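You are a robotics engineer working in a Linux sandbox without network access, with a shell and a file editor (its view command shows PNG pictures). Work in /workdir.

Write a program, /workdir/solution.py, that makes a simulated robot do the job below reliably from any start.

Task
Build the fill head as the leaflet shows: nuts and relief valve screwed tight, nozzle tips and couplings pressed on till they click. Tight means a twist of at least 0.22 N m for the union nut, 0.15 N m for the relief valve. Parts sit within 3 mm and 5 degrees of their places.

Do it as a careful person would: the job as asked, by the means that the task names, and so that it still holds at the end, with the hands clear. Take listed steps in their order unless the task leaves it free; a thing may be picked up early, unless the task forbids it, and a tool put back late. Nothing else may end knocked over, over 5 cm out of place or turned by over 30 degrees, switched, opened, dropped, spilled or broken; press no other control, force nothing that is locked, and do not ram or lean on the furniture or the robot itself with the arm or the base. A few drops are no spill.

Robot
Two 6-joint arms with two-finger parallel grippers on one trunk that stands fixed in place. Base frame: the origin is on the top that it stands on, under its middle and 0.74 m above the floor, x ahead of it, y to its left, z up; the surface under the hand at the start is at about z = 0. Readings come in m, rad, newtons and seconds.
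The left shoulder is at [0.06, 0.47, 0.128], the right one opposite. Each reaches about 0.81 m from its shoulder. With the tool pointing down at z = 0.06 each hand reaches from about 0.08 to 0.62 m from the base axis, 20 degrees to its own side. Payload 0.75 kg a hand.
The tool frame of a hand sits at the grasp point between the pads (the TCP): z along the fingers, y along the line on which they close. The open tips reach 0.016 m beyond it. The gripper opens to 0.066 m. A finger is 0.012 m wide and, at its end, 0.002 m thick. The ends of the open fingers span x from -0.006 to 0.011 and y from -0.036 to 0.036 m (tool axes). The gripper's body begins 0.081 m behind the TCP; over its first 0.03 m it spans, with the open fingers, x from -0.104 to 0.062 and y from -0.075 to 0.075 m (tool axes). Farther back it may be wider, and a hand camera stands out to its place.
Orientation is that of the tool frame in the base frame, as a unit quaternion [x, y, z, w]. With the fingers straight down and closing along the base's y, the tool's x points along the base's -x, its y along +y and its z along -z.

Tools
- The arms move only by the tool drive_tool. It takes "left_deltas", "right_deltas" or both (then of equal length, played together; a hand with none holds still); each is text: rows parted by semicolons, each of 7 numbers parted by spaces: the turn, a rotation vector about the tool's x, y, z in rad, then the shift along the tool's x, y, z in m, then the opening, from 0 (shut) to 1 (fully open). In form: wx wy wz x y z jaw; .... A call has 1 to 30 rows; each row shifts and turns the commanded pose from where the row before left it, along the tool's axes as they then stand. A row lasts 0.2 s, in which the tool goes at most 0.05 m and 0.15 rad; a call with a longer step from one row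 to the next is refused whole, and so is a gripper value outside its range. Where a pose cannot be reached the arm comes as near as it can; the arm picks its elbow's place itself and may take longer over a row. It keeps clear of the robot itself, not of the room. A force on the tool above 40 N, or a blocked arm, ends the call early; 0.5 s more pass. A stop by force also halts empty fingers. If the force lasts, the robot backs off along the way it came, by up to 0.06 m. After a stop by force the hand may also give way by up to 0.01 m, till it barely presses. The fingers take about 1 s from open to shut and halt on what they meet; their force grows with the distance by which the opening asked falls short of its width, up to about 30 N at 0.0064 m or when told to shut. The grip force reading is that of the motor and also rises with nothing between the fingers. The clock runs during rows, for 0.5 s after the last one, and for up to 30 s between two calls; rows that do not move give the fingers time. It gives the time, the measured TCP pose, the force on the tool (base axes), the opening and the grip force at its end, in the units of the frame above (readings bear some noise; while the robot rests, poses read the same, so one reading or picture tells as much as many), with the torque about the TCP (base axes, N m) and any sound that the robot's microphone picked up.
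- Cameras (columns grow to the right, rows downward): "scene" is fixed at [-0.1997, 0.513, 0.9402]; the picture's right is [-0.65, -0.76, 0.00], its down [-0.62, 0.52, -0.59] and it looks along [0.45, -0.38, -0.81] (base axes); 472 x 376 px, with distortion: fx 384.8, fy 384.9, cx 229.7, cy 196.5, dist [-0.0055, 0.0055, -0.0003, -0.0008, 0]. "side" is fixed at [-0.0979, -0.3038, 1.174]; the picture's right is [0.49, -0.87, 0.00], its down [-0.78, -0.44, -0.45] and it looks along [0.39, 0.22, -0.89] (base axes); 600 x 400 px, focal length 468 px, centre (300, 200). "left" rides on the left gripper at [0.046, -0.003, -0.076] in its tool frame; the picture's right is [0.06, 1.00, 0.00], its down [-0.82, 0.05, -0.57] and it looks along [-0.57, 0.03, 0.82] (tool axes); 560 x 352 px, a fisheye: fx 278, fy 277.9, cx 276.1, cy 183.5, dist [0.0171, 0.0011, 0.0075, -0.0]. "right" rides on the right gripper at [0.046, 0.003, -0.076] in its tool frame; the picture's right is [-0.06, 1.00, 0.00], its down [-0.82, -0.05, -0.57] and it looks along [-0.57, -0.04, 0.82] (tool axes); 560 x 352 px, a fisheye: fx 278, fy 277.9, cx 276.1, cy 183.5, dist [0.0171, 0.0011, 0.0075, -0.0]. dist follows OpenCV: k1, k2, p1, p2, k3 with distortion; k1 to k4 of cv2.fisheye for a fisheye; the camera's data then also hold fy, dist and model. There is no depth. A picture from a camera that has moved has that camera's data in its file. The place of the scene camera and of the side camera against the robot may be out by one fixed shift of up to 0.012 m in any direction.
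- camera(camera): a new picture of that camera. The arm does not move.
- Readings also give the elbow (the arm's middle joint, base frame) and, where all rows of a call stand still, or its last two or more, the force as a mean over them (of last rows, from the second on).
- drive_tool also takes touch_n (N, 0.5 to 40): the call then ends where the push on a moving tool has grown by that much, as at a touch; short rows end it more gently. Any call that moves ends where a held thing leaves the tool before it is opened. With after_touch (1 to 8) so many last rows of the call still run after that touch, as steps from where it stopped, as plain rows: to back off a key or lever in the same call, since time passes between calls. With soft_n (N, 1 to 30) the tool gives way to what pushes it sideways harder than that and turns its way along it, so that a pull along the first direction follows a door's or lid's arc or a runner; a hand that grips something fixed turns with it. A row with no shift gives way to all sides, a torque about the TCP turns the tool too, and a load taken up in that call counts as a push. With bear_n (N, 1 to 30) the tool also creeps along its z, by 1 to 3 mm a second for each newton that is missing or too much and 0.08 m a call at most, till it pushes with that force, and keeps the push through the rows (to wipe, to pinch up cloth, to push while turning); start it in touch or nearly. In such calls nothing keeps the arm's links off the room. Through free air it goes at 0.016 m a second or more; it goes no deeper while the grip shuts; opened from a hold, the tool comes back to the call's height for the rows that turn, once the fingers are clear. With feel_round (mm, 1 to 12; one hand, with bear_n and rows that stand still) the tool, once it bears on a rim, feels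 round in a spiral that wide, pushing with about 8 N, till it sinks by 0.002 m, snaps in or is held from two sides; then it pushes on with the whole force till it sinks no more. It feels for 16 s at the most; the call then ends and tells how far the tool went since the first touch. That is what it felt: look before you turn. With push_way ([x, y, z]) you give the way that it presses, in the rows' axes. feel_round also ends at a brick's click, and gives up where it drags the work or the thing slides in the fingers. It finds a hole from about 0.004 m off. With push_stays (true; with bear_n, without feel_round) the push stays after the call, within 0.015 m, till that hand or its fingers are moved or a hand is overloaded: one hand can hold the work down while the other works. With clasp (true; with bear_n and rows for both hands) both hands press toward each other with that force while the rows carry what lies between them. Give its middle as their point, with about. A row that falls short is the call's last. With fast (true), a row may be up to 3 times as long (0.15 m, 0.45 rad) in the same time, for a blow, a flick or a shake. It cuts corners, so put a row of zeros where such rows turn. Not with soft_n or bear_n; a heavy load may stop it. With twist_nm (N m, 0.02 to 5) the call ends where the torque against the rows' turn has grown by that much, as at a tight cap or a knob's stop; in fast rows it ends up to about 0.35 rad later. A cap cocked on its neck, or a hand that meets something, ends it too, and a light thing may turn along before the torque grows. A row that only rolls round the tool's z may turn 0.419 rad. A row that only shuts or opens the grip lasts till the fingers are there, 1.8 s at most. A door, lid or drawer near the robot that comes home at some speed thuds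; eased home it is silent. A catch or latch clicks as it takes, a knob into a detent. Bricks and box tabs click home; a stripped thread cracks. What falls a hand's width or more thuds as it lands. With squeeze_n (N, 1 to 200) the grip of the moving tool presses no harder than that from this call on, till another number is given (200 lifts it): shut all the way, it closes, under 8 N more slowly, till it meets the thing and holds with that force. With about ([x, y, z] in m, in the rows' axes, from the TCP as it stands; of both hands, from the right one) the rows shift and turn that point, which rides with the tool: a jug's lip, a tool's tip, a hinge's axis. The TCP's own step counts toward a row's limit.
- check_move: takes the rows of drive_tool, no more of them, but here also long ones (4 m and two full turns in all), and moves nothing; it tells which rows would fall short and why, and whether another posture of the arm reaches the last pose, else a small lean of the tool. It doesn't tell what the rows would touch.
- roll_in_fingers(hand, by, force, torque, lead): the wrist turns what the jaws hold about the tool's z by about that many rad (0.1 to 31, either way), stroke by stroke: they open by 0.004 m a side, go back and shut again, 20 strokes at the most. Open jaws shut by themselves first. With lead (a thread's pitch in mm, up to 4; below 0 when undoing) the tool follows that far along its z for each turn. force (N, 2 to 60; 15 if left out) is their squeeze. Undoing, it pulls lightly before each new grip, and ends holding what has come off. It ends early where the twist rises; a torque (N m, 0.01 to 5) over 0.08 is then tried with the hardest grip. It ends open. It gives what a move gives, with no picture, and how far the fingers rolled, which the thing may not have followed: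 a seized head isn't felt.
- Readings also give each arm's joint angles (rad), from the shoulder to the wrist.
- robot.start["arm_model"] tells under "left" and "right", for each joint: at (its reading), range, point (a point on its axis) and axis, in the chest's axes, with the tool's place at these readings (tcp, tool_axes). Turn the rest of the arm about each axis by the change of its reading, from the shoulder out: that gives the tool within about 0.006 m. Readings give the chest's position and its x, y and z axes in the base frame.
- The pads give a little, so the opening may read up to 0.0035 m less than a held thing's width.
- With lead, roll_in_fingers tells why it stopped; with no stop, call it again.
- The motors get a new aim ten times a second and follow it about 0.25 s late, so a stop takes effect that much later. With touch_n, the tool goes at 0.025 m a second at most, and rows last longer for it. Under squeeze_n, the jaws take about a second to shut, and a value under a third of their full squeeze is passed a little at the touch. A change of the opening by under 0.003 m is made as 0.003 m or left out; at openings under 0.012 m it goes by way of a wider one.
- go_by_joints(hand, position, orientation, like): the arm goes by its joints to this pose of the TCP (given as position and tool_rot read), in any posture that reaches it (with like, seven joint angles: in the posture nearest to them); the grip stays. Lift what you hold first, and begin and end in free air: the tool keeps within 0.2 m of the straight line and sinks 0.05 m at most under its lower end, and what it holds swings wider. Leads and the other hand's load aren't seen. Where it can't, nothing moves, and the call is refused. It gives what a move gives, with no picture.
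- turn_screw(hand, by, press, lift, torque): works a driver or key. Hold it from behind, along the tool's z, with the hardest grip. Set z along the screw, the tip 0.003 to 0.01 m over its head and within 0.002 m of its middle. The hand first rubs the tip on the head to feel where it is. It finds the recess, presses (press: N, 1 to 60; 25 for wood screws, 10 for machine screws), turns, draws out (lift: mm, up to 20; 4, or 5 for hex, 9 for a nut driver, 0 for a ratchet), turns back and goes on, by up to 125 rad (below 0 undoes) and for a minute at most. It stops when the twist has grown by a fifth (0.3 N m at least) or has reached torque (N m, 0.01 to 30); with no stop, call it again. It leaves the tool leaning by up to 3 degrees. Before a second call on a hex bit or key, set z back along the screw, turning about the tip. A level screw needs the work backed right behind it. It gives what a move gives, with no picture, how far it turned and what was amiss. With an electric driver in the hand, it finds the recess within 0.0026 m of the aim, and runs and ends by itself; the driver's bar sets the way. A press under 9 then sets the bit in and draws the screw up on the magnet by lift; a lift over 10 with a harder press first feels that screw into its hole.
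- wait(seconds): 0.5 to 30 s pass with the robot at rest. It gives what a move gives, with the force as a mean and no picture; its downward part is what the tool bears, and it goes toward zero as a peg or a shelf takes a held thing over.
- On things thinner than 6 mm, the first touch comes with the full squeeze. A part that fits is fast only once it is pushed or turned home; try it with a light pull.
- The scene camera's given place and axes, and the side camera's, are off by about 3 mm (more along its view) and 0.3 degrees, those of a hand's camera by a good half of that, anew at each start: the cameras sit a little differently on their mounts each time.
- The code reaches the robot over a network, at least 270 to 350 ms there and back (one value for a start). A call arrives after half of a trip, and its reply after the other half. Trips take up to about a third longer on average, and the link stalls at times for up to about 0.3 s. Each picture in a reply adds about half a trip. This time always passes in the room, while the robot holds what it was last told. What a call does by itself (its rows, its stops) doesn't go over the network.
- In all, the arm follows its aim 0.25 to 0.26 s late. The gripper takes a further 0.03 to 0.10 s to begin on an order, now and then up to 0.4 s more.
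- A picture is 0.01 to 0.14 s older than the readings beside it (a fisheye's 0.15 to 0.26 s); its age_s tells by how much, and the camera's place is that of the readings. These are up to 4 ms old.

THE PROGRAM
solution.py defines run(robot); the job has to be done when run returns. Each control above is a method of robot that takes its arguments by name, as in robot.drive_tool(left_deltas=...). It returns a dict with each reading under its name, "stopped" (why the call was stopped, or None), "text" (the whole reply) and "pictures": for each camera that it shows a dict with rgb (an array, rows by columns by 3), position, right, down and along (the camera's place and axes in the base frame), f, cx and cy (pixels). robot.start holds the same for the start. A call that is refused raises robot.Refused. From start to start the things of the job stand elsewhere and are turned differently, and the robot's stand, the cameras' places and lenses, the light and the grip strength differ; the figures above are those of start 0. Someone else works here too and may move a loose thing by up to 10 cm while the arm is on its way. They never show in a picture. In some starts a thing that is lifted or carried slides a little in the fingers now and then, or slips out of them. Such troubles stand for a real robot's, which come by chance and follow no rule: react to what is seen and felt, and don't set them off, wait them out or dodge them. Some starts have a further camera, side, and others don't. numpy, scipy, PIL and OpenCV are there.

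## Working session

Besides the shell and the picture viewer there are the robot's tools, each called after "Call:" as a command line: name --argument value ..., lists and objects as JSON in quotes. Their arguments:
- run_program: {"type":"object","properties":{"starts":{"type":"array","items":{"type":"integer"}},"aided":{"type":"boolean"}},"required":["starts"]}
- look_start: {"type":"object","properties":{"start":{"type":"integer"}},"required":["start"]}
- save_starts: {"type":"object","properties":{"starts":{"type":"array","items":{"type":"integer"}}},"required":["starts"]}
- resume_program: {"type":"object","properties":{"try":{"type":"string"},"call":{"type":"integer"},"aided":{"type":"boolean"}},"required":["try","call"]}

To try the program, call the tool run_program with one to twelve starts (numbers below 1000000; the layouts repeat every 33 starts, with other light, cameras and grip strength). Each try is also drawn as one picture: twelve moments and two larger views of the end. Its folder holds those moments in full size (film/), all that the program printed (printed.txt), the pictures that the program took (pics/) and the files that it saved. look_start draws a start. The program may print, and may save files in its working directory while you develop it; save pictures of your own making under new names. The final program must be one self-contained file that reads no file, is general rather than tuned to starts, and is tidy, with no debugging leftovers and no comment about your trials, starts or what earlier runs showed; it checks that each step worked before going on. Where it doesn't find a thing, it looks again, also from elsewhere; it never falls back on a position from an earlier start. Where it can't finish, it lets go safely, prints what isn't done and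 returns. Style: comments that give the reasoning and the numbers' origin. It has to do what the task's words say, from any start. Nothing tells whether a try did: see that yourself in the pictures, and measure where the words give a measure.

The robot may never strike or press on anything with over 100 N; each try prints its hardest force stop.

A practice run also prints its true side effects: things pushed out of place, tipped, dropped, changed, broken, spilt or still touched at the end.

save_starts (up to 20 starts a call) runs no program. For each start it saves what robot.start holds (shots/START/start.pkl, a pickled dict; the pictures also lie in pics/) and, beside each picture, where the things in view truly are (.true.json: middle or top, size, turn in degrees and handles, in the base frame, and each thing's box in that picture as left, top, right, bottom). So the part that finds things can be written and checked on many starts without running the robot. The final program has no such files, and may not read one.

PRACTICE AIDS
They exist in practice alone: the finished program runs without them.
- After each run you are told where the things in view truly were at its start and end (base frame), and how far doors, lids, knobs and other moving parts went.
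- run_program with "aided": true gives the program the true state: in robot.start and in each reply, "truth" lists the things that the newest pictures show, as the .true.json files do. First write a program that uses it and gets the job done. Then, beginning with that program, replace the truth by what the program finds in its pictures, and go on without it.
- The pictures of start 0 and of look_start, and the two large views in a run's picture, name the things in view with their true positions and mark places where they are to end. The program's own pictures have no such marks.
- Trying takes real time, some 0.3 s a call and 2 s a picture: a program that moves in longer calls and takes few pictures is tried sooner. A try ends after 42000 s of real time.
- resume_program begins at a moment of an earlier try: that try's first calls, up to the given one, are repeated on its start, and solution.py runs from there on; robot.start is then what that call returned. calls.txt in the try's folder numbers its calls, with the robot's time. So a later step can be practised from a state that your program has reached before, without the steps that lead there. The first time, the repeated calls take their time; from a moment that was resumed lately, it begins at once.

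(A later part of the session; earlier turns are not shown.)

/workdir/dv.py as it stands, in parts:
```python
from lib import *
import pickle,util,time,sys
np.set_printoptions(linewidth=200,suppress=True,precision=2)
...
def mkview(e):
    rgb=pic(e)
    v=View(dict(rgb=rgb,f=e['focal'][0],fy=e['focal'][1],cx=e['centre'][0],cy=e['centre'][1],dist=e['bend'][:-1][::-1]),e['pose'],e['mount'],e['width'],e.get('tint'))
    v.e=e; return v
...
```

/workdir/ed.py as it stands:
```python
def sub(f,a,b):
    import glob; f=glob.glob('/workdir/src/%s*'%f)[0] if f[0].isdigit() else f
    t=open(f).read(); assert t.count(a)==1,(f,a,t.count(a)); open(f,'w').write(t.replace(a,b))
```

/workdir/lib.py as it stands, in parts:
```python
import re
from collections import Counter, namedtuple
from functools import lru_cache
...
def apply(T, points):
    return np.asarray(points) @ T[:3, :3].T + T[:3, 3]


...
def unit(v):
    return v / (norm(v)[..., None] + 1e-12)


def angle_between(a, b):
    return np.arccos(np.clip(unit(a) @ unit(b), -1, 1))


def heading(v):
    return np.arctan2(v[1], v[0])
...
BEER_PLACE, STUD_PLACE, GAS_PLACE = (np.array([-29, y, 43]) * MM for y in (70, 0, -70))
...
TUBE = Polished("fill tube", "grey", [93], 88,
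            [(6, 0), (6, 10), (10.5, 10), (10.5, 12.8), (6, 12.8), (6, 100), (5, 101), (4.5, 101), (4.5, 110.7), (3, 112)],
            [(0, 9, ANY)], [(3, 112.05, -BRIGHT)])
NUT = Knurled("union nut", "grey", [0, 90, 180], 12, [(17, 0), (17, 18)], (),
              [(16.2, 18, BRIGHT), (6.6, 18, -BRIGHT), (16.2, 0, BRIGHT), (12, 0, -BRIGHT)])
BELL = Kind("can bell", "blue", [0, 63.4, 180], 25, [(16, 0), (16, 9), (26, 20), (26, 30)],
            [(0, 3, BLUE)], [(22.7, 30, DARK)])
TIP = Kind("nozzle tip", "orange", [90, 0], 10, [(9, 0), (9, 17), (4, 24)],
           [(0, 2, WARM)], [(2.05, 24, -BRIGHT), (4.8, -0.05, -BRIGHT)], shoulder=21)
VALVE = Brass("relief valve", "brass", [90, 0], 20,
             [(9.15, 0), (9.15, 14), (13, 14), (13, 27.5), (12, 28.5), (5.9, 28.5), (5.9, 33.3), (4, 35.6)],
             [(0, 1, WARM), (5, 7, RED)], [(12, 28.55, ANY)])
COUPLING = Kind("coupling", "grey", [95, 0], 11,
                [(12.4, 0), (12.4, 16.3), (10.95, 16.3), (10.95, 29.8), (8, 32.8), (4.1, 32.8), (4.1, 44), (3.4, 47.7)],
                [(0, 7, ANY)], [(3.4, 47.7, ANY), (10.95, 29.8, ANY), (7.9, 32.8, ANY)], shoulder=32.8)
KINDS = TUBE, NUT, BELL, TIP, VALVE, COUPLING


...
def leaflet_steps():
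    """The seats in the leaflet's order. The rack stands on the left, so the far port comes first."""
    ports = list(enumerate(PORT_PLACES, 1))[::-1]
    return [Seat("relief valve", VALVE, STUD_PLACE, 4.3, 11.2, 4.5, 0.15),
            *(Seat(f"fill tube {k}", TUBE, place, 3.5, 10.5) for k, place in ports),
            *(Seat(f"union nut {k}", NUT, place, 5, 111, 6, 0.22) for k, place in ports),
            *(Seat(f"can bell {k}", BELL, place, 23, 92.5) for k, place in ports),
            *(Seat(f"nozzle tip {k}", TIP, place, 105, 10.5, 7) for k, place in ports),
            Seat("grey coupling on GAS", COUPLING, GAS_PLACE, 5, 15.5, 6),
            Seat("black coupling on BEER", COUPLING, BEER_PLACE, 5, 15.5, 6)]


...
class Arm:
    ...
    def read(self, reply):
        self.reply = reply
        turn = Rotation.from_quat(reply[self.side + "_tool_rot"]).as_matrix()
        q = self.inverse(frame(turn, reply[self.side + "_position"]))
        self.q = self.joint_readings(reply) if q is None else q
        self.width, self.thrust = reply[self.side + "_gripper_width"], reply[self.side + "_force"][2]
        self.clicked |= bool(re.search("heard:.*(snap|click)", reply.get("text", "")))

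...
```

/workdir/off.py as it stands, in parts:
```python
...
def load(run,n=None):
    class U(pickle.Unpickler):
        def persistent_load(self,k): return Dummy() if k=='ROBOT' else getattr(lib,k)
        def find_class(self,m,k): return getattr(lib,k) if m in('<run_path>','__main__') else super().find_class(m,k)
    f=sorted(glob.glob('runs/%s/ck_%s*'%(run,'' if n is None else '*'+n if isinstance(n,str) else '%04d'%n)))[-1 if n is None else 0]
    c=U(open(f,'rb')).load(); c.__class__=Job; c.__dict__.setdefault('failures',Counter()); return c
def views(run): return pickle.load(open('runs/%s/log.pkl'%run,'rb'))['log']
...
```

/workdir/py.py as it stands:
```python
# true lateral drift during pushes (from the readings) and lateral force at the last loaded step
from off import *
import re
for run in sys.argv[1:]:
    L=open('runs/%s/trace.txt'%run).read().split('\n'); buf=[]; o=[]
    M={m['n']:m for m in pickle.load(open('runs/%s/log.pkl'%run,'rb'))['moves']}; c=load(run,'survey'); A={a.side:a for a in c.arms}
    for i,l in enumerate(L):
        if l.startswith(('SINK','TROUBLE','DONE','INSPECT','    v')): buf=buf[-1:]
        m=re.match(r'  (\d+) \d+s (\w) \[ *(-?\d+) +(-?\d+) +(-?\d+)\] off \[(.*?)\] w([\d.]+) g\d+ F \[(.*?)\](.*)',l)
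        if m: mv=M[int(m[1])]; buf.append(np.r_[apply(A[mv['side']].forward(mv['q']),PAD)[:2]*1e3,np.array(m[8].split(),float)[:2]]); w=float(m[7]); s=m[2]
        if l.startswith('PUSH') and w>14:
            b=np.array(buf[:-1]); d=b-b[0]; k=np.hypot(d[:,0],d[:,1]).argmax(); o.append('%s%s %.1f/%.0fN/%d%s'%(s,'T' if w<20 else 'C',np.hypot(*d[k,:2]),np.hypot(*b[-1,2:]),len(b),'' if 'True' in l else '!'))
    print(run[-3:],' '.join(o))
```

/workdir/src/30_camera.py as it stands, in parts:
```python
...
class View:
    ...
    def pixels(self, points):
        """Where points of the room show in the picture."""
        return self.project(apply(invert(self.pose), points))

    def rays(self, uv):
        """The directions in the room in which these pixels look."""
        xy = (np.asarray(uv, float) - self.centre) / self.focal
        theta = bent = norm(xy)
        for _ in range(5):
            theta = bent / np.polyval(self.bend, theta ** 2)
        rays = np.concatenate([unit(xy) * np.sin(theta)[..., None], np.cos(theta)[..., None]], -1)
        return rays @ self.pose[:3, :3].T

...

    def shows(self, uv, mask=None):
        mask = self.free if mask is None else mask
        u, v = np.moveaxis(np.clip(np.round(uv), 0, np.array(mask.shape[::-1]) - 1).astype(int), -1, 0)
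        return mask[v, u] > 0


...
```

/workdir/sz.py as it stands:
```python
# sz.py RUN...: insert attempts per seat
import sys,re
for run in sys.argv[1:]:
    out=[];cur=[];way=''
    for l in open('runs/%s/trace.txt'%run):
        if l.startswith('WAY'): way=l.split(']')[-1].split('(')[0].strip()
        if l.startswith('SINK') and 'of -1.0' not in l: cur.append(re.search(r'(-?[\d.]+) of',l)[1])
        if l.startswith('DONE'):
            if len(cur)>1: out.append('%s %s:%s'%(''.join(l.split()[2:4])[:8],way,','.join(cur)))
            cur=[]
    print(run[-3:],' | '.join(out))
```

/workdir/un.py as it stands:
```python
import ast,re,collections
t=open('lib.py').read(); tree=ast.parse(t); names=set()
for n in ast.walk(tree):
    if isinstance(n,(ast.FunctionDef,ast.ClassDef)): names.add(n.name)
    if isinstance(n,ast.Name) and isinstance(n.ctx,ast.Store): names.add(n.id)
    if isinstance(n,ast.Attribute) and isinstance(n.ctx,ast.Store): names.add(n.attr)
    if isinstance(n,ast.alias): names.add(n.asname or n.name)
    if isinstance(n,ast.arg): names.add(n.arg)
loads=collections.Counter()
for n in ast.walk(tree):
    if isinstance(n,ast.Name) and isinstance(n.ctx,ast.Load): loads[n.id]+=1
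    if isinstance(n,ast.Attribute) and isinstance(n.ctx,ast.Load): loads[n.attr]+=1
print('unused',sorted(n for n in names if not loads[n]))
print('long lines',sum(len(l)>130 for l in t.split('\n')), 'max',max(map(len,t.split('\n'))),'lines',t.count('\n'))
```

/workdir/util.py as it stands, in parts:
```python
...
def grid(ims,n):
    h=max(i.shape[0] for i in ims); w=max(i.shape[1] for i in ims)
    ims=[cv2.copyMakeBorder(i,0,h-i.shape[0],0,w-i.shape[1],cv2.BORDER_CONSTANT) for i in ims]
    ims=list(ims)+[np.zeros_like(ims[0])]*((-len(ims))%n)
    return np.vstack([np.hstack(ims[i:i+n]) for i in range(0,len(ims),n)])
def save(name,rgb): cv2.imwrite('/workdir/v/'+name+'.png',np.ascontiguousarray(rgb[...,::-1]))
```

```bash
cd /workdir; cat > e12.py <<'E'
from ed import sub
import re
sub('10','''def angle_between(a, b):
    return np.arccos(np.clip(unit(a) @ unit(b), -1, 1))


''','')
t=open('src/30_camera.py').read(); a=t.index('    def rays(self, uv):'); b=t.index('    def shows(self, uv'); open('src/30_camera.py','w').write(t[:a]+t[b:])
sub('25','KINDS = TUBE, NUT, BELL, TIP, VALVE, COUPLING\n','')
sub('10','import re\n','''"""Builds the fill head: relief valve, fill tubes, union nuts, can bells, nozzle tips, couplings.

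The arms' readings are degrees off, so everything is placed by the hand cameras:

1. Each arm looks at the bolted manifold from several postures and learns its own errors.
2. The table is surveyed from above, and the loose parts are found by their outlines.
3. Seat by seat, in the leaflet's order, a part is brought over: set down and taken anew on
   the way where no one grip will do. It is then screwed or pressed home, and its height gauged.
4. Whatever doesn't work out raises Trouble: the hands are cleared, the seat and the table are
   looked at again, and the step is tried anew, by another grip if there is one.

Lengths are in m and angles in rad, unless they are said to be otherwise.
"""
import re
''')
E
PYTHONPATH=. python e12.py; sed -i 's/^import pickle,util,time,sys/import pickle,util,time,sys\nKINDS = TUBE, NUT, BELL, TIP, VALVE, COUPLING/' dv.py; ./build.sh x_dev.py; python un.py; awk 'length>130' lib.py; grep -n KINDS x_dev.py
rm -rf runs/*/pics; df -h /workdir | tail -1
```

```text
unused ['_']
long lines 2 max 139 lines 2245
        inner, outer = (view.pixels((edges[..., :3] + side * blur * MM * edges[..., 6:9]) @ turns + middles[:, None]) for side in (-1, 1))
        spreads = doubt ** 2 * spread(0.012, 0.02, 0.012, 1.2 * MM, 0.4 * MM, 1.2 * MM), spread(0.01, 0.15, 0.01, 4 * MM, 0.3 * MM, 4 * MM)
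/dev/vda        252G  3.7G   78G   5% /
```

Call:
run_program --starts '[45,46,47,34,35,36,37,64]'

```text
start 45: the program ran to its end; ended at 2621 s after 1323 calls; force stops 0; side effects: none; picture: runs/048_start45/film.png
truly, at the start (base frame, m): fill tube middle [0.38, 0.348, 0.066], turned -107.0 degrees; can bell middle [0.377, -0.07, 0.015], turned 124.0 degrees; fill tube middle [0.367, 0.305, 0.066], turned -107.0 degrees; can bell middle [0.038, -0.239, 0.015], turned -152.0 degrees; fill tube middle [0.353, 0.262, 0.066], turned -107.0 degrees; can bell middle [0.153, 0.054, 0.015], turned -13.0 degrees; fill tube middle [0.34, 0.219, 0.066], turned -107.0 degrees; can bell middle [0.3, -0.48, 0.015], turned 81.0 degrees; union nut middle [0.344, 0.083, 0.009], turned 162.0 degrees; nozzle tip middle [0.154, -0.2, 0.009], turned -89.0 degrees; union nut middle [0.071, 0.052, 0.009], turned 78.0 degrees; nozzle tip middle [0.363, -0.307, 0.009], turned -165.0 degrees; union nut middle [0.22, 0.386, 0.009], turned -151.0 degrees; nozzle tip middle [0.341, -0.251, 0.009], turned -167.0 degrees; union nut middle [0.151, 0.176, 0.009], turned 140.0 degrees; nozzle tip middle [0.399, -0.358, 0.009], turned 146.0 degrees
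truly, at the end (base frame, m): fill tube middle [0.282, 0.075, 0.102], turned -154.0 degrees; can bell middle [0.282, -0.135, 0.081], turned 135.0 degrees; fill tube middle [0.282, 0.005, 0.102], turned -142.0 degrees; can bell middle [0.282, 0.005, 0.081], turned 169.0 degrees; fill tube middle [0.282, -0.065, 0.102], turned -164.0 degrees; can bell middle [0.283, -0.065, 0.081], turned -44.0 degrees; fill tube middle [0.282, -0.135, 0.102], turned -8.0 degrees; can bell middle [0.282, 0.075, 0.081], turned -3.0 degrees; union nut middle [0.282, -0.135, 0.057], turned -172.0 degrees; nozzle tip middle [0.282, -0.065, 0.16], turned 83.0 degrees; union nut middle [0.282, -0.065, 0.057], turned 85.0 degrees; nozzle tip middle [0.282, 0.006, 0.16], turned -136.0 degrees; union nut middle [0.282, 0.075, 0.057], turned -76.0 degrees; nozzle tip middle [0.282, -0.135, 0.16], turned 77.0 degrees; union nut middle [0.282, 0.005, 0.057], turned 120.0 degrees; nozzle tip middle [0.282, 0.075, 0.16], turned 114.0 degrees
The fill head is complete.

start 46: the program ran to its end; ended at 3124 s after 1554 calls; force stops 0; side effects: none; picture: runs/048_start46/film.png
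truly, at the start (base frame, m): fill tube middle [0.434, 0.26, 0.066], turned -95.0 degrees; can bell middle [0.256, -0.325, 0.015], turned -16.0 degrees; fill tube middle [0.431, 0.216, 0.066], turned -95.0 degrees; can bell middle [0.438, -0.133, 0.015], turned 46.0 degrees; fill tube middle [0.427, 0.171, 0.066], turned -95.0 degrees; can bell middle [0.275, -0.521, 0.015], turned 10.0 degrees; fill tube middle [0.423, 0.126, 0.066], turned -95.0 degrees; can bell middle [0.403, -0.27, 0.015], turned 96.0 degrees; union nut middle [0.19, -0.078, 0.009], turned 96.0 degrees; nozzle tip middle [0.212, -0.227, 0.009], turned -120.0 degrees; union nut middle [0.21, 0.423, 0.009], turned 87.0 degrees; nozzle tip middle [0.586, -0.307, 0.009], turned 55.0 degrees; union nut middle [0.264, 0.248, 0.009], turned -164.0 degrees; nozzle tip middle [0.502, -0.376, 0.009], turned 6.0 degrees; union nut middle [0.122, 0.319, 0.009], turned 115.0 degrees; nozzle tip middle [0.215, -0.476, 0.009], turned 6.0 degrees
truly, at the end (base frame, m): fill tube middle [0.332, 0.025, 0.102], turned -133.0 degrees; can bell middle [0.332, -0.045, 0.081], turned 9.0 degrees; fill tube middle [0.332, -0.045, 0.102], turned -153.0 degrees; can bell middle [0.332, -0.115, 0.081], turned 51.0 degrees; fill tube middle [0.332, -0.116, 0.102], turned -163.0 degrees; can bell middle [0.331, 0.024, 0.081], turned 76.0 degrees; fill tube middle [0.332, -0.185, 0.102], turned 18.0 degrees; can bell middle [0.332, -0.185, 0.081], turned 118.0 degrees; union nut middle [0.332, -0.185, 0.057], turned -170.0 degrees; nozzle tip middle [0.332, -0.185, 0.16], turned 16.0 degrees; union nut middle [0.332, 0.025, 0.057], turned -66.0 degrees; nozzle tip middle [0.332, -0.045, 0.16], turned 23.0 degrees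; union nut middle [0.332, -0.115, 0.057], turned 84.0 degrees; nozzle tip middle [0.332, -0.116, 0.16], turned -5.0 degrees; nozzle tip middle [0.332, 0.025, 0.16], turned 53.0 degrees; relief valve middle [0.281, -0.08, 0.065], turned 151.0 degrees
union nut 2: the union nut is not where it was
The fill head is complete.

start 47: the program ran to its end; ended at 2894 s after 1314 calls; force stops 0; side effects: none; picture: runs/048_start47/film.png
truly, at the start (base frame, m): fill tube middle [0.392, 0.392, 0.066], turned -80.0 degrees; can bell middle [0.415, 0.057, 0.015], turned -17.0 degrees; fill tube middle [0.399, 0.347, 0.066], turned -80.0 degrees; can bell middle [0.414, -0.124, 0.015], turned 166.0 degrees; fill tube middle [0.407, 0.303, 0.066], turned -80.0 degrees; can bell middle [0.178, -0.141, 0.015], turned 114.0 degrees; fill tube middle [0.414, 0.259, 0.066], turned -80.0 degrees; can bell middle [0.379, -0.343, 0.015], turned 150.0 degrees; union nut middle [0.052, 0.087, 0.009], turned -165.0 degrees; nozzle tip middle [0.258, -0.484, 0.009], turned -108.0 degrees; union nut middle [0.435, 0.136, 0.009], turned 50.0 degrees; nozzle tip middle [0.521, -0.017, 0.009], turned 66.0 degrees; union nut middle [0.298, 0.37, 0.009], turned 76.0 degrees; nozzle tip middle [0.095, -0.136, 0.009], turned -33.0 degrees; union nut middle [0.188, 0.196, 0.009], turned -89.0 degrees; nozzle tip middle [0.415, -0.204, 0.009], turned 42.0 degrees
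truly, at the end (base frame, m): fill tube middle [0.332, 0.125, 0.102], turned -124.0 degrees; can bell middle [0.331, -0.015, 0.081], turned 38.0 degrees; fill tube middle [0.332, 0.055, 0.102], turned -124.0 degrees; can bell middle [0.331, -0.084, 0.081], turned 163.0 degrees; fill tube middle [0.332, -0.015, 0.102], turned -145.0 degrees; can bell middle [0.333, 0.056, 0.081], turned 132.0 degrees; fill tube middle [0.332, -0.085, 0.102], turned -167.0 degrees; can bell middle [0.333, 0.126, 0.081], turned -129.0 degrees; union nut middle [0.332, 0.055, 0.057], turned -171.0 degrees; nozzle tip middle [0.332, 0.125, 0.16], turned 1.0 degrees; union nut middle [0.332, -0.085, 0.057], turned 153.0 degrees; nozzle tip middle [0.332, -0.015, 0.16], turned 46.0 degrees; union nut middle [0.332, 0.125, 0.057], turned -170.0 degrees; nozzle tip middle [0.332, 0.056, 0.16], turned -3.0 degrees; union nut middle [0.332, -0.015, 0.057], turned 161.0 degrees; nozzle tip middle [0.332, -0.085, 0.16], turned -45.0 degrees
union nut 3: the union nut has slipped out of the fingers
union nut 1: the union nut has slipped out of the fingers
The fill head is complete.

start 34: the program ran to its end; ended at 2547 s after 1203 calls; force stops 0; side effects: none; picture: runs/048_start34/film.png
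truly, at the start (base frame, m): fill tube middle [0.394, 0.243, 0.066], turned -83.0 degrees; can bell middle [0.497, -0.078, 0.015], turned -26.0 degrees; fill tube middle [0.4, 0.198, 0.066], turned -83.0 degrees; can bell middle [0.624, -0.383, 0.015], turned 72.0 degrees; fill tube middle [0.405, 0.153, 0.066], turned -83.0 degrees; can bell middle [0.195, -0.282, 0.015], turned 90.0 degrees; fill tube middle [0.411, 0.109, 0.066], turned -83.0 degrees; can bell middle [0.418, -0.443, 0.015], turned -29.0 degrees; union nut middle [0.337, 0.364, 0.009], turned 98.0 degrees; nozzle tip middle [0.401, -0.279, 0.009], turned 45.0 degrees; union nut middle [0.224, -0.039, 0.009], turned -154.0 degrees; nozzle tip middle [0.202, -0.456, 0.009], turned -120.0 degrees; union nut middle [0.479, 0.016, 0.009], turned -5.0 degrees; nozzle tip middle [0.094, -0.283, 0.009], turned 106.0 degrees; union nut middle [0.285, 0.25, 0.009], turned -71.0 degrees; nozzle tip middle [0.595, -0.314, 0.009], turned -84.0 degrees
truly, at the end (base frame, m): fill tube middle [0.332, 0.025, 0.102], turned -114.0 degrees; can bell middle [0.332, -0.115, 0.081], turned -9.0 degrees; fill tube middle [0.332, -0.046, 0.102], turned -146.0 degrees; can bell middle [0.332, 0.025, 0.081], turned 135.0 degrees; fill tube middle [0.332, -0.115, 0.102], turned -159.0 degrees; can bell middle [0.333, -0.185, 0.081], turned 81.0 degrees; fill tube middle [0.332, -0.186, 0.102], turned -105.0 degrees; can bell middle [0.332, -0.045, 0.081], turned 23.0 degrees; union nut middle [0.332, 0.025, 0.057], turned 162.0 degrees; nozzle tip middle [0.332, -0.186, 0.16], turned 14.0 degrees; union nut middle [0.332, -0.185, 0.057], turned -147.0 degrees; nozzle tip middle [0.332, 0.025, 0.16], turned -146.0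 degrees; union nut middle [0.332, -0.115, 0.057], turned -48.0 degrees; nozzle tip middle [0.332, -0.115, 0.16], turned -11.0 degrees; union nut middle [0.332, -0.045, 0.057], turned -154.0 degrees; nozzle tip middle [0.332, -0.046, 0.16], turned -19.0 degrees
The fill head is complete.

start 35: the program ran to its end; ended at 3611 s after 1704 calls; force stops 0; side effects: none; picture: runs/048_start35/film.png
truly, at the start (base frame, m): fill tube middle [0.297, 0.315, 0.066], turned -73.0 degrees; can bell middle [0.505, -0.102, 0.015], turned -71.0 degrees; fill tube middle [0.31, 0.272, 0.066], turned -73.0 degrees; can bell middle [0.254, -0.509, 0.015], turned -115.0 degrees; fill tube middle [0.323, 0.229, 0.066], turned -73.0 degrees; can bell middle [0.232, -0.421, 0.015], turned 64.0 degrees; fill tube middle [0.337, 0.187, 0.066], turned -73.0 degrees; can bell middle [0.544, -0.538, 0.015], turned 27.0 degrees; union nut middle [0.217, -0.03, 0.009], turned -2.0 degrees; nozzle tip middle [0.395, -0.312, 0.009], turned -60.0 degrees; union nut middle [0.377, -0.016, 0.009], turned 69.0 degrees; nozzle tip middle [0.398, -0.192, 0.009], turned -15.0 degrees; union nut middle [0.42, 0.08, 0.009], turned -43.0 degrees; nozzle tip middle [0.284, -0.322, 0.009], turned -157.0 degrees; union nut middle [0.562, 0.271, 0.009], turned -47.0 degrees; nozzle tip middle [0.324, -0.477, 0.009], turned -99.0 degrees
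truly, at the end (base frame, m): fill tube middle [0.332, 0.025, 0.102], turned -99.0 degrees; can bell middle [0.332, -0.185, 0.081], turned -67.0 degrees; fill tube middle [0.332, -0.045, 0.102], turned -143.0 degrees; can bell middle [0.331, -0.045, 0.081], turned -45.0 degrees; fill tube middle [0.332, -0.115, 0.102], turned 118.0 degrees; can bell middle [0.332, -0.116, 0.081], turned 90.0 degrees; fill tube middle [0.332, -0.185, 0.102], turned 31.0 degrees; can bell middle [0.332, 0.026, 0.081], turned 89.0 degrees; union nut middle [0.332, -0.185, 0.057], turned -4.0 degrees; nozzle tip middle [0.332, -0.185, 0.16], turned 37.0 degrees; union nut middle [0.332, -0.115, 0.057], turned 128.0 degrees; nozzle tip middle [0.332, -0.115, 0.16], turned 14.0 degrees; union nut middle [0.332, 0.025, 0.057], turned 100.0 degrees; nozzle tip middle [0.332, -0.045, 0.16], turned 42.0 degrees; union nut middle [0.332, -0.045, 0.057], turned -49.0 degrees; nozzle tip middle [0.332, 0.025, 0.16], turned 6.0 degrees
union nut 3: the union nut has slipped out of the fingers
union nut 3: the union nut has slipped out of the fingers
The fill head is complete.

start 36: the program ran to its end; ended at 4214 s after 1979 calls; force stops 1, the hardest at 40 N; side effects: none; picture: runs/048_start36/film.png
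truly, at the start (base frame, m): fill tube middle [0.271, 0.404, 0.066], turned -55.0 degrees; can bell middle [0.334, -0.272, 0.015], turned 2.0 degrees; fill tube middle [0.297, 0.366, 0.066], turned -55.0 degrees; can bell middle [0.46, -0.369, 0.015], turned -5.0 degrees; fill tube middle [0.322, 0.329, 0.066], turned -55.0 degrees; can bell middle [0.41, -0.04, 0.015], turned 29.0 degrees; fill tube middle [0.348, 0.292, 0.066], turned -55.0 degrees; can bell middle [0.578, -0.209, 0.015], turned 25.0 degrees; union nut middle [0.129, 0.009, 0.009], turned 180.0 degrees; nozzle tip middle [0.131, -0.138, 0.009], turned -81.0 degrees; union nut middle [0.435, 0.227, 0.009], turned -121.0 degrees; nozzle tip middle [0.192, -0.126, 0.009], turned 73.0 degrees; union nut middle [0.403, 0.037, 0.009], turned -120.0 degrees; nozzle tip middle [0.538, -0.322, 0.009], turned 169.0 degrees; union nut middle [0.444, 0.373, 0.009], turned 77.0 degrees; nozzle tip middle [0.463, -0.431, 0.009], turned 34.0 degrees
truly, at the end (base frame, m): fill tube middle [0.332, 0.125, 0.102], turned -100.0 degrees; can bell middle [0.333, -0.015, 0.081], turned 67.0 degrees; fill tube middle [0.332, 0.055, 0.102], turned -62.0 degrees; can bell middle [0.332, 0.125, 0.081], turned 75.0 degrees; fill tube middle [0.332, -0.015, 0.102], turned -72.0 degrees; can bell middle [0.332, -0.085, 0.081], turned 59.0 degrees; fill tube middle [0.332, -0.085, 0.102], turned -145.0 degrees; can bell middle [0.331, 0.055, 0.081], turned 51.0 degrees; union nut middle [0.332, -0.015, 0.057], turned -113.0 degrees; nozzle tip middle [0.332, 0.055, 0.16], turned -158.0 degrees; union nut middle [0.332, 0.055, 0.057], turned -109.0 degrees; nozzle tip middle [0.332, -0.086, 0.16], turned -11.0 degrees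; union nut middle [0.332, -0.085, 0.057], turned -134.0 degrees; nozzle tip middle [0.332, -0.015, 0.16], turned -38.0 degrees; union nut middle [0.332, 0.125, 0.057], turned -96.0 degrees; nozzle tip middle [0.332, 0.125, 0.16], turned -12.0 degrees
relief valve: the relief valve has slipped out of the fingers
nozzle tip 3: the nozzle tip 3 isn't seen on its seat
nozzle tip 3: out of the right arm's reach
nozzle tip 2: the nozzle tip lies another way round
The fill head is complete.

start 37: the program ran to its end; ended at 2849 s after 1344 calls; force stops 0; side effects: none; picture: runs/048_start37/film.png
truly, at the start (base frame, m): fill tube middle [0.335, 0.479, 0.066], turned -70.0 degrees; can bell middle [0.353, 0.124, 0.015], turned -21.0 degrees; fill tube middle [0.351, 0.436, 0.066], turned -70.0 degrees; can bell middle [0.483, -0.402, 0.015], turned 0.0 degrees; fill tube middle [0.367, 0.394, 0.066], turned -70.0 degrees; can bell middle [0.376, -0.11, 0.015], turned -7.0 degrees; fill tube middle [0.382, 0.352, 0.066], turned -70.0 degrees; can bell middle [0.371, -0.332, 0.015], turned -16.0 degrees; union nut middle [0.387, 0.263, 0.009], turned -100.0 degrees; nozzle tip middle [0.244, -0.174, 0.009], turned 147.0 degrees; union nut middle [0.233, 0.319, 0.009], turned -7.0 degrees; nozzle tip middle [0.08, -0.008, 0.009], turned 79.0 degrees; union nut middle [0.096, 0.153, 0.009], turned -26.0 degrees; nozzle tip middle [0.461, -0.154, 0.009], turned -65.0 degrees; union nut middle [0.221, 0.485, 0.009], turned -42.0 degrees; nozzle tip middle [0.343, -0.179, 0.009], turned -48.0 degrees
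truly, at the end (base frame, m): fill tube middle [0.282, 0.175, 0.102], turned -112.0 degrees; can bell middle [0.282, 0.034, 0.081], turned -64.0 degrees; fill tube middle [0.282, 0.105, 0.102], turned -143.0 degrees; can bell middle [0.282, 0.175, 0.081], turned 94.0 degrees; fill tube middle [0.282, 0.035, 0.102], turned -89.0 degrees; can bell middle [0.281, -0.036, 0.081], turned 5.0 degrees; fill tube middle [0.282, -0.035, 0.102], turned -39.0 degrees; can bell middle [0.282, 0.105, 0.081], turned 46.0 degrees; union nut middle [0.282, 0.035, 0.057], turned -110.0 degrees; nozzle tip middle [0.281, -0.035, 0.16], turned -15.0 degrees; union nut middle [0.282, 0.105, 0.057], turned -99.0 degrees; nozzle tip middle [0.282, 0.175, 0.16], turned -48.0 degrees; union nut middle [0.282, -0.035, 0.057], turned -70.0 degrees; nozzle tip middle [0.282, 0.105, 0.16], turned -47.0 degrees; union nut middle [0.282, 0.175, 0.057], turned 129.0 degrees; nozzle tip middle [0.282, 0.035, 0.16], turned -97.0 degrees
The fill head is complete.

start 64: the program ran to its end; ended at 2941 s after 1290 calls; force stops 0; side effects: none; picture: runs/048_start64/film.png
truly, at the start (base frame, m): fill tube middle [0.409, 0.292, 0.066], turned -125.0 degrees; can bell middle [0.414, -0.129, 0.015], turned 94.0 degrees; fill tube middle [0.383, 0.256, 0.066], turned -125.0 degrees; can bell middle [0.345, -0.491, 0.015], turned -77.0 degrees; fill tube middle [0.357, 0.219, 0.066], turned -125.0 degrees; can bell middle [0.516, -0.267, 0.015], turned -80.0 degrees; fill tube middle [0.331, 0.183, 0.066], turned -125.0 degrees; can bell middle [0.491, -0.476, 0.015], turned 24.0 degrees; union nut middle [0.155, -0.033, 0.009], turned 174.0 degrees; nozzle tip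 middle [0.379, -0.416, 0.009], turned 149.0 degrees; union nut middle [0.223, -0.072, 0.009], turned 52.0 degrees; nozzle tip middle [0.476, -0.206, 0.009], turned 176.0 degrees; union nut middle [0.211, 0.159, 0.009], turned -144.0 degrees; nozzle tip middle [0.268, -0.423, 0.009], turned 127.0 degrees; union nut middle [0.12, 0.223, 0.009], turned 117.0 degrees; nozzle tip middle [0.143, -0.274, 0.009], turned 61.0 degrees
truly, at the end (base frame, m): fill tube middle [0.332, 0.025, 0.102], turned -154.0 degrees; can bell middle [0.332, -0.185, 0.081], turned 100.0 degrees; fill tube middle [0.332, -0.046, 0.102], turned -162.0 degrees; can bell middle [0.332, -0.045, 0.081], turned -14.0 degrees; fill tube middle [0.332, -0.116, 0.102], turned 169.0 degrees; can bell middle [0.332, -0.115, 0.081], turned -45.0 degrees; fill tube middle [0.332, -0.185, 0.102], turned -27.0 degrees; can bell middle [0.331, 0.026, 0.081], turned 92.0 degrees; union nut middle [0.332, -0.115, 0.057], turned -140.0 degrees; nozzle tip middle [0.332, -0.046, 0.16], turned 59.0 degrees; union nut middle [0.332, -0.185, 0.057], turned -108.0 degrees; nozzle tip middle [0.332, -0.116, 0.16], turned -140.0 degrees; union nut middle [0.332, -0.045, 0.057], turned -155.0 degrees; nozzle tip middle [0.332, 0.025, 0.16], turned 149.0 degrees; union nut middle [0.332, 0.025, 0.057], turned 47.0 degrees; nozzle tip middle [0.332, -0.186, 0.16], turned -24.0 degrees
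union nut 4: the union nut has slipped out of the fingers
nozzle tip 3: the nozzle tip is not where it was
The fill head is complete.
```

```bash
cd /workdir; rm -rf runs/*/pics; python -c "
from PIL import Image; print(Image.open('runs/048_start36/film.png').size, Image.open('runs/048_start36/film/'+sorted(__import__('os').listdir('runs/048_start36/film'))[-1]).size)"; for r in runs/048_*; do echo -n "${r: -2} "; grep "GAUGE.*coupling" $r/trace.txt | sed 's/GAUGE //; s/ coupling on//' | tr '\n' ' '; echo; done; python sz.py $(ls runs | grep ^048) | cut -c1-300; python py.py $(ls runs | grep ^048)
```

```text
(1280, 1000) (640, 400)
34 grey GAS [ 0.3 -0.7  0.4] ax [0.3 0.1] black BEER [0.6 0.1 1.1] ax [-0.4  0.3] 
35 grey GAS [ 0.9 -0.4  0.4] ax [-0.3  0.2] black BEER [ 0.8 -1.6  2.5] ax [-0.4  0.6] black BEER [-0.   0.5  0.3] ax [0.1 0.2] 
36 grey GAS [ 0.6 -0.   0.7] ax [-0.3  0.3] black BEER [-0.4  0.2  0.2] ax [ 0.2 -0.2] 
37 grey GAS [ 0.9 -0.4  0.3] ax [-0.3  0.1] black BEER [-0.6 -0.   1.1] ax [ 0.3 -0.1] 
45 grey GAS [ 0.3 -0.4  0.6] ax [-0.3  0.1] black BEER [0.1 0.3 1. ] ax [-0.5 -0.1] 
46 grey GAS [ 0.4 -0.8  0.5] ax [-0.5 -0.1] black BEER [ 0.5 -0.1  0.8] ax [-0.3  0.2] 
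47 grey GAS [ 0.7 -0.6  0.4] ax [-0.  -0.2] black BEER [-0.1 -0.5  0.6] ax [-0.2  0.4] 
64 grey GAS [ 0.4 -0.5  0.5] ax [-0.1 -0.1] black BEER [ 0.7 -0.7  1.6] ax [-0.4 -0.1] black BEER [0.8 0.4 0.8] ax [0.2 0.1] 
t34 
t35 tube3 l-37:12.4,12.4,11.7,13.1,12.6,2.6 | tip2 r0:10.0,9.3
t36 tube4 l-25:9.0,-0.7 | tube3 l-12:9.5,1.9 | bell3 r0:81.0,0.7 | bell2 r25:82.2,0.3 | tip3 l-12:8.3,7.9
t37 
t45 bell2 r0:81.3,81.1,0.6 | bell1 r25:80.3,80.4,-0.1
t46 coupling l0:14.4,8.1
t47 tube1 l-12:8.8,-1.2
t64 
t34 rT 1.0/14N/8 rT 0.4/6N/7 rT 0.6/5N/10 lT 1.7/14N/7 rC 0.5/10N/9 lC 0.5/16N/9
t35 rT 0.5/6N/7 rT 0.8/11N/7 rT 1.0/13N/10 lT 1.6/8N/12 rC 0.3/4N/8 rC 0.7/8N/9
t36 rT 0.4/12N/7 lT 3.6/9N/11 rT 8.0/14N/9! lT 0.5/6N/9 rC 0.4/13N/8 lC 2.5/8N/10
t37 rT 0.9/12N/8 lT 0.6/10N/9 lT 0.6/12N/8 lT 0.5/10N/8 rC 1.3/17N/9 lC 0.7/18N/10
t45 rT 1.2/10N/8 rT 0.6/6N/8 lT 0.4/14N/9 lT 0.6/10N/8 rC 0.5/12N/10 rC 0.5/15N/8
t46 rT 0.2/6N/7 rT 0.4/8N/6 rT 0.5/15N/8 lT 2.9/3N/8 rC 0.7/11N/9 lC 0.4/5N/8
t47 rT 0.4/4N/8 rT 0.9/10N/6 lT 0.2/17N/8 lT 0.7/10N/8 rC 0.2/13N/8 lC 0.4/9N/9
t64 rT 0.8/9N/8 rT 0.6/9N/7 rT 0.6/13N/9 lT 0.9/10N/7 rC 0.6/15N/10 lC 0.4/15N/8
```

View /workdir/runs/048_start36/film.png

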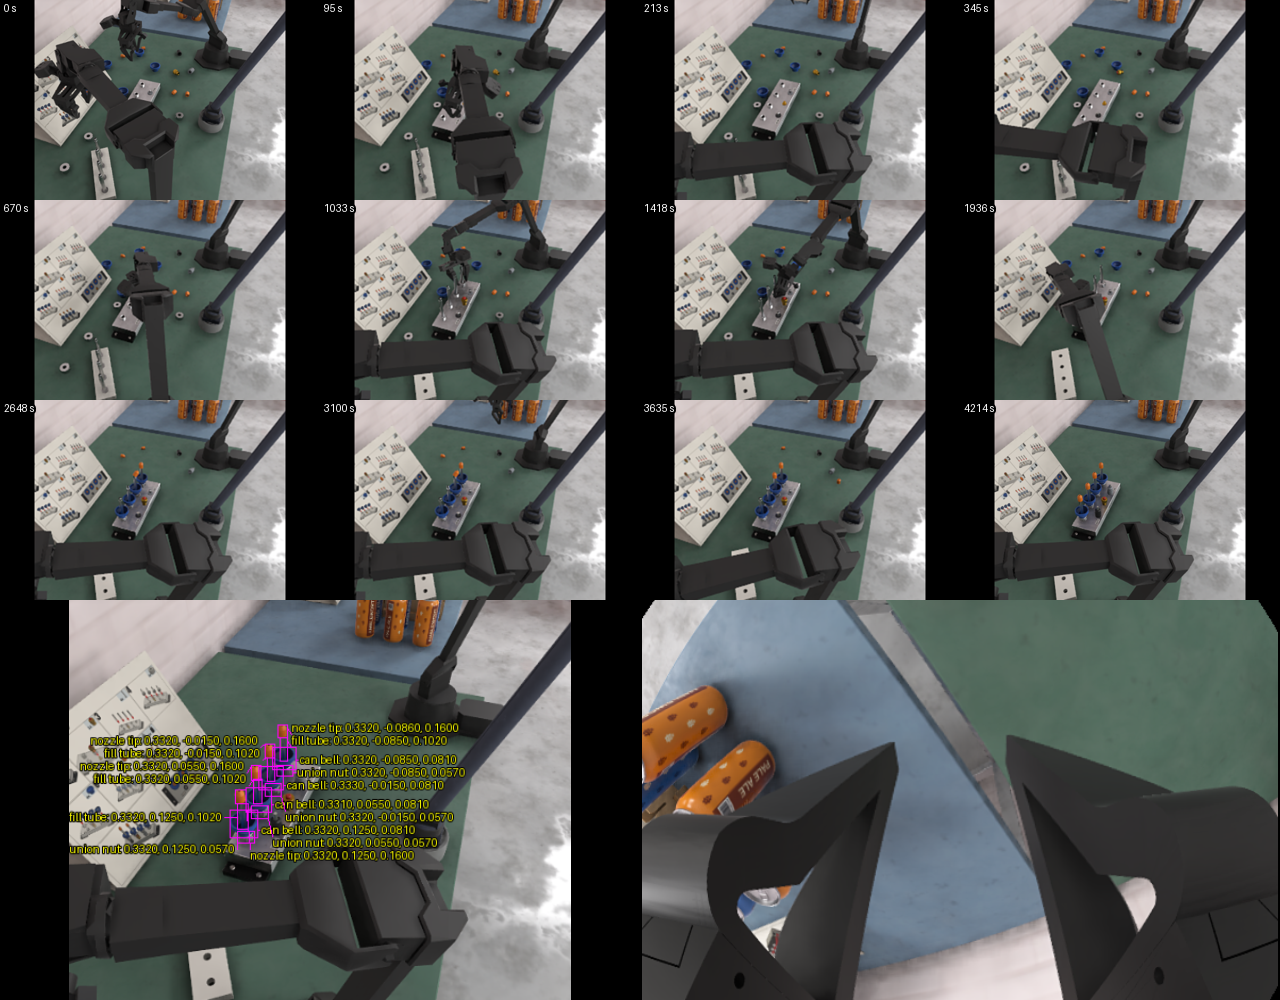

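```bash
cd /workdir; cat > lv.py <<'E'
# last hand picture of each run, cropped round the posts
from off import *
ims=[]
for run in sys.argv[1:]:
    L=views(run); c=load(run); v=mkview(L[-1]); uv=v.pixels(apply(c.manifold,STUD_PLACE*.5+BEER_PLACE*.5+.02*Z))
    im=cv2.resize(v.rgb.astype(np.uint8),(420,264),interpolation=cv2.INTER_AREA); cv2.putText(im,run,(3,14),0,.5,(255,255,0),1); ims.append(im)
util.save('m',util.grid(ims,4))
E
python lv.py $(ls runs | grep ^048); n=$(grep -n "^WAY nozzle tip 3" runs/048_start36/trace.txt | head -1 | cut -d: -f1); m=$(grep -n "out of the right arm's reach" runs/048_start36/trace.txt | head -1 | cut -d: -f1); sed -n "$n,$((m+3))p" runs/048_start36/trace.txt | grep -v sight_manifold | cut -c1-125 | tail -75
```

```text
    v310 clarity n6 sh0.13 q0.14 d [ 0.9 -0.4  0. ] ax [ 0. -0. -0.]
    v246 clarity n4 sh0.11 q0.15 d [ 0.2 -0.3  0. ] ax [ 0. -0. -0.]
    v249 clarity n5 sh0.15 q0.18 d [-1.  -0.8 -0. ] ax [-0. -0. -0.]
    v251 clarity n6 sh0.18 q0.19 d [ 0.3 -1.  -0. ] ax [ 0. -0. -0.]
    v285 clarity n6 sh0.18 q0.22 d [-0.4 -0.7 -0. ] ax [-0. -0. -0.]
    v323 clarity n5 sh0.15 q0.19 d [-0.4  0.9 -0. ] ax [-0. -0. -0.]
    v287 clarity n6 sh0.18 q0.18 d [ 0.3 -1.5 -0.1] ax [ 0. -0. -0.]
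STOCK 1412 3109s cpu 187 mem 475 views 231..338 missing ['nozzle tip'] rack 1 leaflet 2
   part nozzle tip [ 546. -323.    8.] tilt 89 shade 1.34
   part nozzle tip [ 471. -432.    8.] tilt 90 shade 1.28
   part coupling [ 157. -318.   12.] tilt 97 shade 1.11
   part coupling [ 264. -458.   12.] tilt 97 shade 0.55
WAY nozzle tip 3 [ 546. -323.    8.] r37(3.5+1.9) > r0(0.7+2.0)
  1413 3142s r [ 541 -318   58] off [-1.1  3.8  1.5] w27.9 g0 F [1 1 3] Mz -0.18 stops so far: 1, the hardest at 40 N
    v339 fit_of n64 sh0.98 q0.95 d [-1.3  1.1  1.4] ax [-0.  -0.1 -0.8]
    v339 fit_of n44 sh0.72 q0.71 d [ 5.4 -0.2  1.3] ax [0.  0.  0.2]
  1415 3144s r [ 541 -320   21] off [0.7 0.5 0.5] w27.9 g0 F [2 0 4] Mz 0.12 stops so far: 1, the hardest at 40 N
  1416 3146s r [ 539 -323   22] off [-1.2 -2.   1.1] w27.9 g0 F [2 1 3] Mz 0.11 stops so far: 1, the hardest at 40 N
  1417 3148s r [ 542 -322   21] off [ 1.4 -0.7  0.3] w27.9 g0 F [1 0 3] Mz -0.05 stops so far: 1, the hardest at 40 N
  1418 3149s r [ 542 -322   19] off [ 1.2 -0.8 -1.8] w27.9 g0 F [0 0 3] Mz 0.04 stops so far: 1, the hardest at 40 N
  1419 3151s r [ 540 -320   20] off [-0.6  1.2 -0.7] w27.9 g0 F [2 0 3] Mz 0.05 stops so far: 1, the hardest at 40 N
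  1420 3153s r [ 539 -319   20] off [-1.8  1.6 -0.7] w27.9 g0 F [3 1 3] Mz 0.12 stops so far: 1, the hardest at 40 N
  1421 3154s r [ 540 -320   21] off [-0.4  1.   0.6] w27.9 g0 F [2 1 3] Mz 0.07 stops so far: 1, the hardest at 40 N
  1422 3156s r [ 540 -320   16] off [-0.2  1.3 -1. ] w27.9 g0 F [0 0 4] Mz 0.01 stops so far: 1, the hardest at 40 N
  1423 3157s r [ 541 -320   16] off [ 0.2  1.  -0.6] w16.9 g33 F [1 0 3] Mz 0.09 stops so far: 1, the hardest at 40 N
  1424 3160s r [ 542 -322   54] off [ 1.6 -0.8 -2.8] w16.9 g34 F [ 0  0 -5] Mz -0.03 stops so far: 1, the hardest at 40 N
    v340 held n44 q0.63/0.63 pad [-0.4 -0.1  0.7] lean -0.4 
  1426 3167s r [ 182 -132   61] off [ 0.1 -0.6  3.9] w16.9 g33 F [2 2 4] Mz 0.04 stops so far: 1, the hardest at 40 N
    v341 held n50 q0.74/0.74 
  1428 3170s r [ 182 -131   21] off [0.4 1.1 0.3] w16.9 g33 F [1 3 3] Mz 0.03 stops so far: 1, the hardest at 40 N
  1429 3171s r [ 182 -131   17] off [0.5 0.5 3.5] w16.9 g33 F [ 2  5 14] Mz -0.05 stops so far: 1, the hardest at 40 N
  1430 3173s r [ 183 -131   17] off [0.6 0.5 4.9] w16.9 g33 F [ 4 11 19] Mz -0.02 stops so far: 1, the hardest at 40 N
SINK nozzle tip 0.1 of -1.0 F19
  1431 3174s r [ 185 -133   15] off [ 3.4 -0.9  3.2] w27.4 g0 F [ 5  8 16] Mz -0.09 stops so far: 1, the hardest at 40 N
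  1432 3176s r [ 185 -133   54] off [-0.2 -0.1 -2.3] w27.9 g0 F [-1 -2 -6] Mz -0.06 stops so far: 1, the hardest at 40 N
    v342 fit_of n57 sh0.98 q0.95 d [0.9 0.5 0.9] ax [ 0.   0.4 -0. ]
    v342 fit_of n53 sh0.82 q0.78 d [ 0.9  1.2 -3.9] ax [-0.1 -2.9  0.1]
WAY nozzle tip 3 [ 181. -139.   12.] r0(0.7+2.0)
  1434 3181s r [ 185 -135   60] off [ 3.1  0.5 -0.4] w27.9 g0 F [0 2 5] Mz 0.01 stops so far: 1, the hardest at 40 N
    v343 fit_of n58 sh1.00 q0.98 d [-1.1  0.3  1.1] ax [ 0.4 -0.2 -0. ]
    v343 fit_of n49 sh0.80 q0.79 d [-1.4 -0.6 -4. ] ax [0.3 1.9 0. ]
  1436 3184s r [ 182 -137   24] off [ 0.8 -1.3 -0.3] w27.9 g0 F [1 2 4] Mz 0.03 stops so far: 1, the hardest at 40 N
  1437 3185s r [ 180 -136   24] off [-1.8  0.  -1.2] w27.9 g0 F [0 0 4] Mz 0.03 stops so far: 1, the hardest at 40 N
  1438 3187s r [ 182 -137   25] off [ 0.3 -1.1  0.7] w27.9 g0 F [1 3 3] Mz 0.05 stops so far: 1, the hardest at 40 N
  1439 3189s r [ 182 -134   26] off [0.3 1.6 0.9] w27.9 g0 F [0 2 4] Mz 0.10 stops so far: 1, the hardest at 40 N
  1440 3190s r [ 182 -136   25] off [-0.  -0.1  0.1] w27.9 g0 F [0 3 4] Mz 0.09 stops so far: 1, the hardest at 40 N
  1441 3192s r [ 181 -136   21] off [-0.2 -0.9  0.1] w27.9 g0 F [0 2 4] Mz 0.05 stops so far: 1, the hardest at 40 N
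  1442 3193s r [ 181 -137   20] off [-0.4 -1.2 -0.8] w16.8 g33 F [0 0 6] Mz 0.04 stops so far: 1, the hardest at 40 N
  1443 3196s r [ 181 -138   59] off [-0.5 -2.8 -1.8] w16.8 g33 F [ 0 -1 -6] Mz -0.05 stops so far: 1, the hardest at 40 N
    v344 held n57 q0.81/0.81 pad [-0.  -0.2  0.7] lean 0.4 
  1445 3199s r [339 -13 198] off [-1.3  0.7  4.3] w16.8 g33 F [-4 -4  0] Mz 0.03 stops so far: 1, the hardest at 40 N
  1446 3201s r [340 -13 194] off [-1.   0.6 10.3] w16.8 g33 F [10 18 11] Mz -0.03 stops so far: 1, the hardest at 40 N
    v345 held n37 q0.50/0.70 pad [ 0.   0.  -0.4] lean 2.1 SLID
  1448 3204s r [339 -13 193] off [-1.3  0.6  9.8] w16.8 g33 F [ 8 15 15] Mz -0.03 stops so far: 1, the hardest at 40 N
  1449 3205s r [339 -12 187] off [-1.5  1.9  3.6] w16.7 g33 F [ 8 18 15] Mz -0.06 stops so far: 1, the hardest at 40 N
  1450 3207s r [339 -12 186] off [-1.1  1.8  2.9] w16.7 g33 F [ 7 17 17] Mz -0.04 stops so far: 1, the hardest at 40 N
  1451 3209s r [340 -13 184] off [-0.7  1.1  0.9] w16.5 g33 F [10 20 16] Mz -0.06 stops so far: 1, the hardest at 40 N
  1452 3210s r [340 -13 184] off [-0.6  1.2  0.9] w16.5 g33 F [ 8 21 16] Mz -0.03 stops so far: 1, the hardest at 40 N
  1453 3212s r [340 -13 184] off [-0.6  1.1  0.9] w16.5 g33 F [ 8 21 16] Mz -0.05 stops so far: 1, the hardest at 40 N
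  1454 3214s r [340 -13 184] off [-0.6  0.8  0.8] w16.5 g33 F [ 6 21 15] Mz -0.01 stops so far: 1, the hardest at 40 N
    v346 held n9 q0.09/0.69 pad [-0.5 -0.  -3.5] lean 38.4 SLID
  1456 3217s r [345 -17 179] off [ 6.9  1.7 -1. ] w16.4 g33 F [ 7 16 19] Mz -0.04 stops so far: 1, the hardest at 40 N
  1457 3219s r [340 -21 175] off [ 1.8 -3.1 -4.5] w16.2 g33 F [ 4  7 18] Mz -0.01 heard: thud stops so far: 1, the hardest at
  1458 3221s r [336 -22 175] off [-2.  -3.8 -4.3] w16.1 g33 F [-3 -4 14] Mz -0.01 stops so far: 1, the hardest at 40 N
  1459 3223s r [339 -19 175] off [ 0.6 -0.9 -4.6] w16.1 g33 F [-2  0 13] Mz 0.03 stops so far: 1, the hardest at 40 N
  1460 3224s r [338 -19 175] off [ 0.4 -1.  -4.6] w16.1 g33 F [-2 -3 16] Mz 0.02 stops so far: 1, the hardest at 40 N
  1461 3226s r [337 -19 175] off [-1.  -0.2 -4.6] w16.1 g32 F [-2 -3  9] Mz -0.03 stops so far: 1, the hardest at 40 N
  1462 3228s r [337 -19 175] off [-0.8 -0.3 -4.7] w16.1 g32 F [ 0  0 12] Mz -0.01 stops so far: 1, the hardest at 40 N
  1463 3229s r [339 -21 175] off [ 1.  -2.8 -4.7] w16.1 g34 F [1 3 8] Mz 0.02 stops so far: 1, the hardest at 40 N
  1464 3231s r [339 -18 179] off [ 1.2  0.1 -1.2] w16.1 g33 F [-1 -1  4] Mz -0.01 stops so far: 1, the hardest at 40 N
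    v347 held n10 q0.11/0.63 pad [-0.  0. -2.] lean 16.6 SLID
TROUBLE out of the right arm's reach < glide sink insert fit bring
=== checkpoint 1465 trouble
  1466 3233s r [341 -17 194] off [1.8 1.2 0.3] w16.1 g33 F [ -6 -10  -3] Mz 0.02 stops so far: 1, the hardest at 40 N
  1467 3240s r [177  -3  56] off [-2.  -1.1  3.1] w15.9 g34 F [1 3 5] Mz -0.12 stops so far: 1, the hardest at 40 N
```

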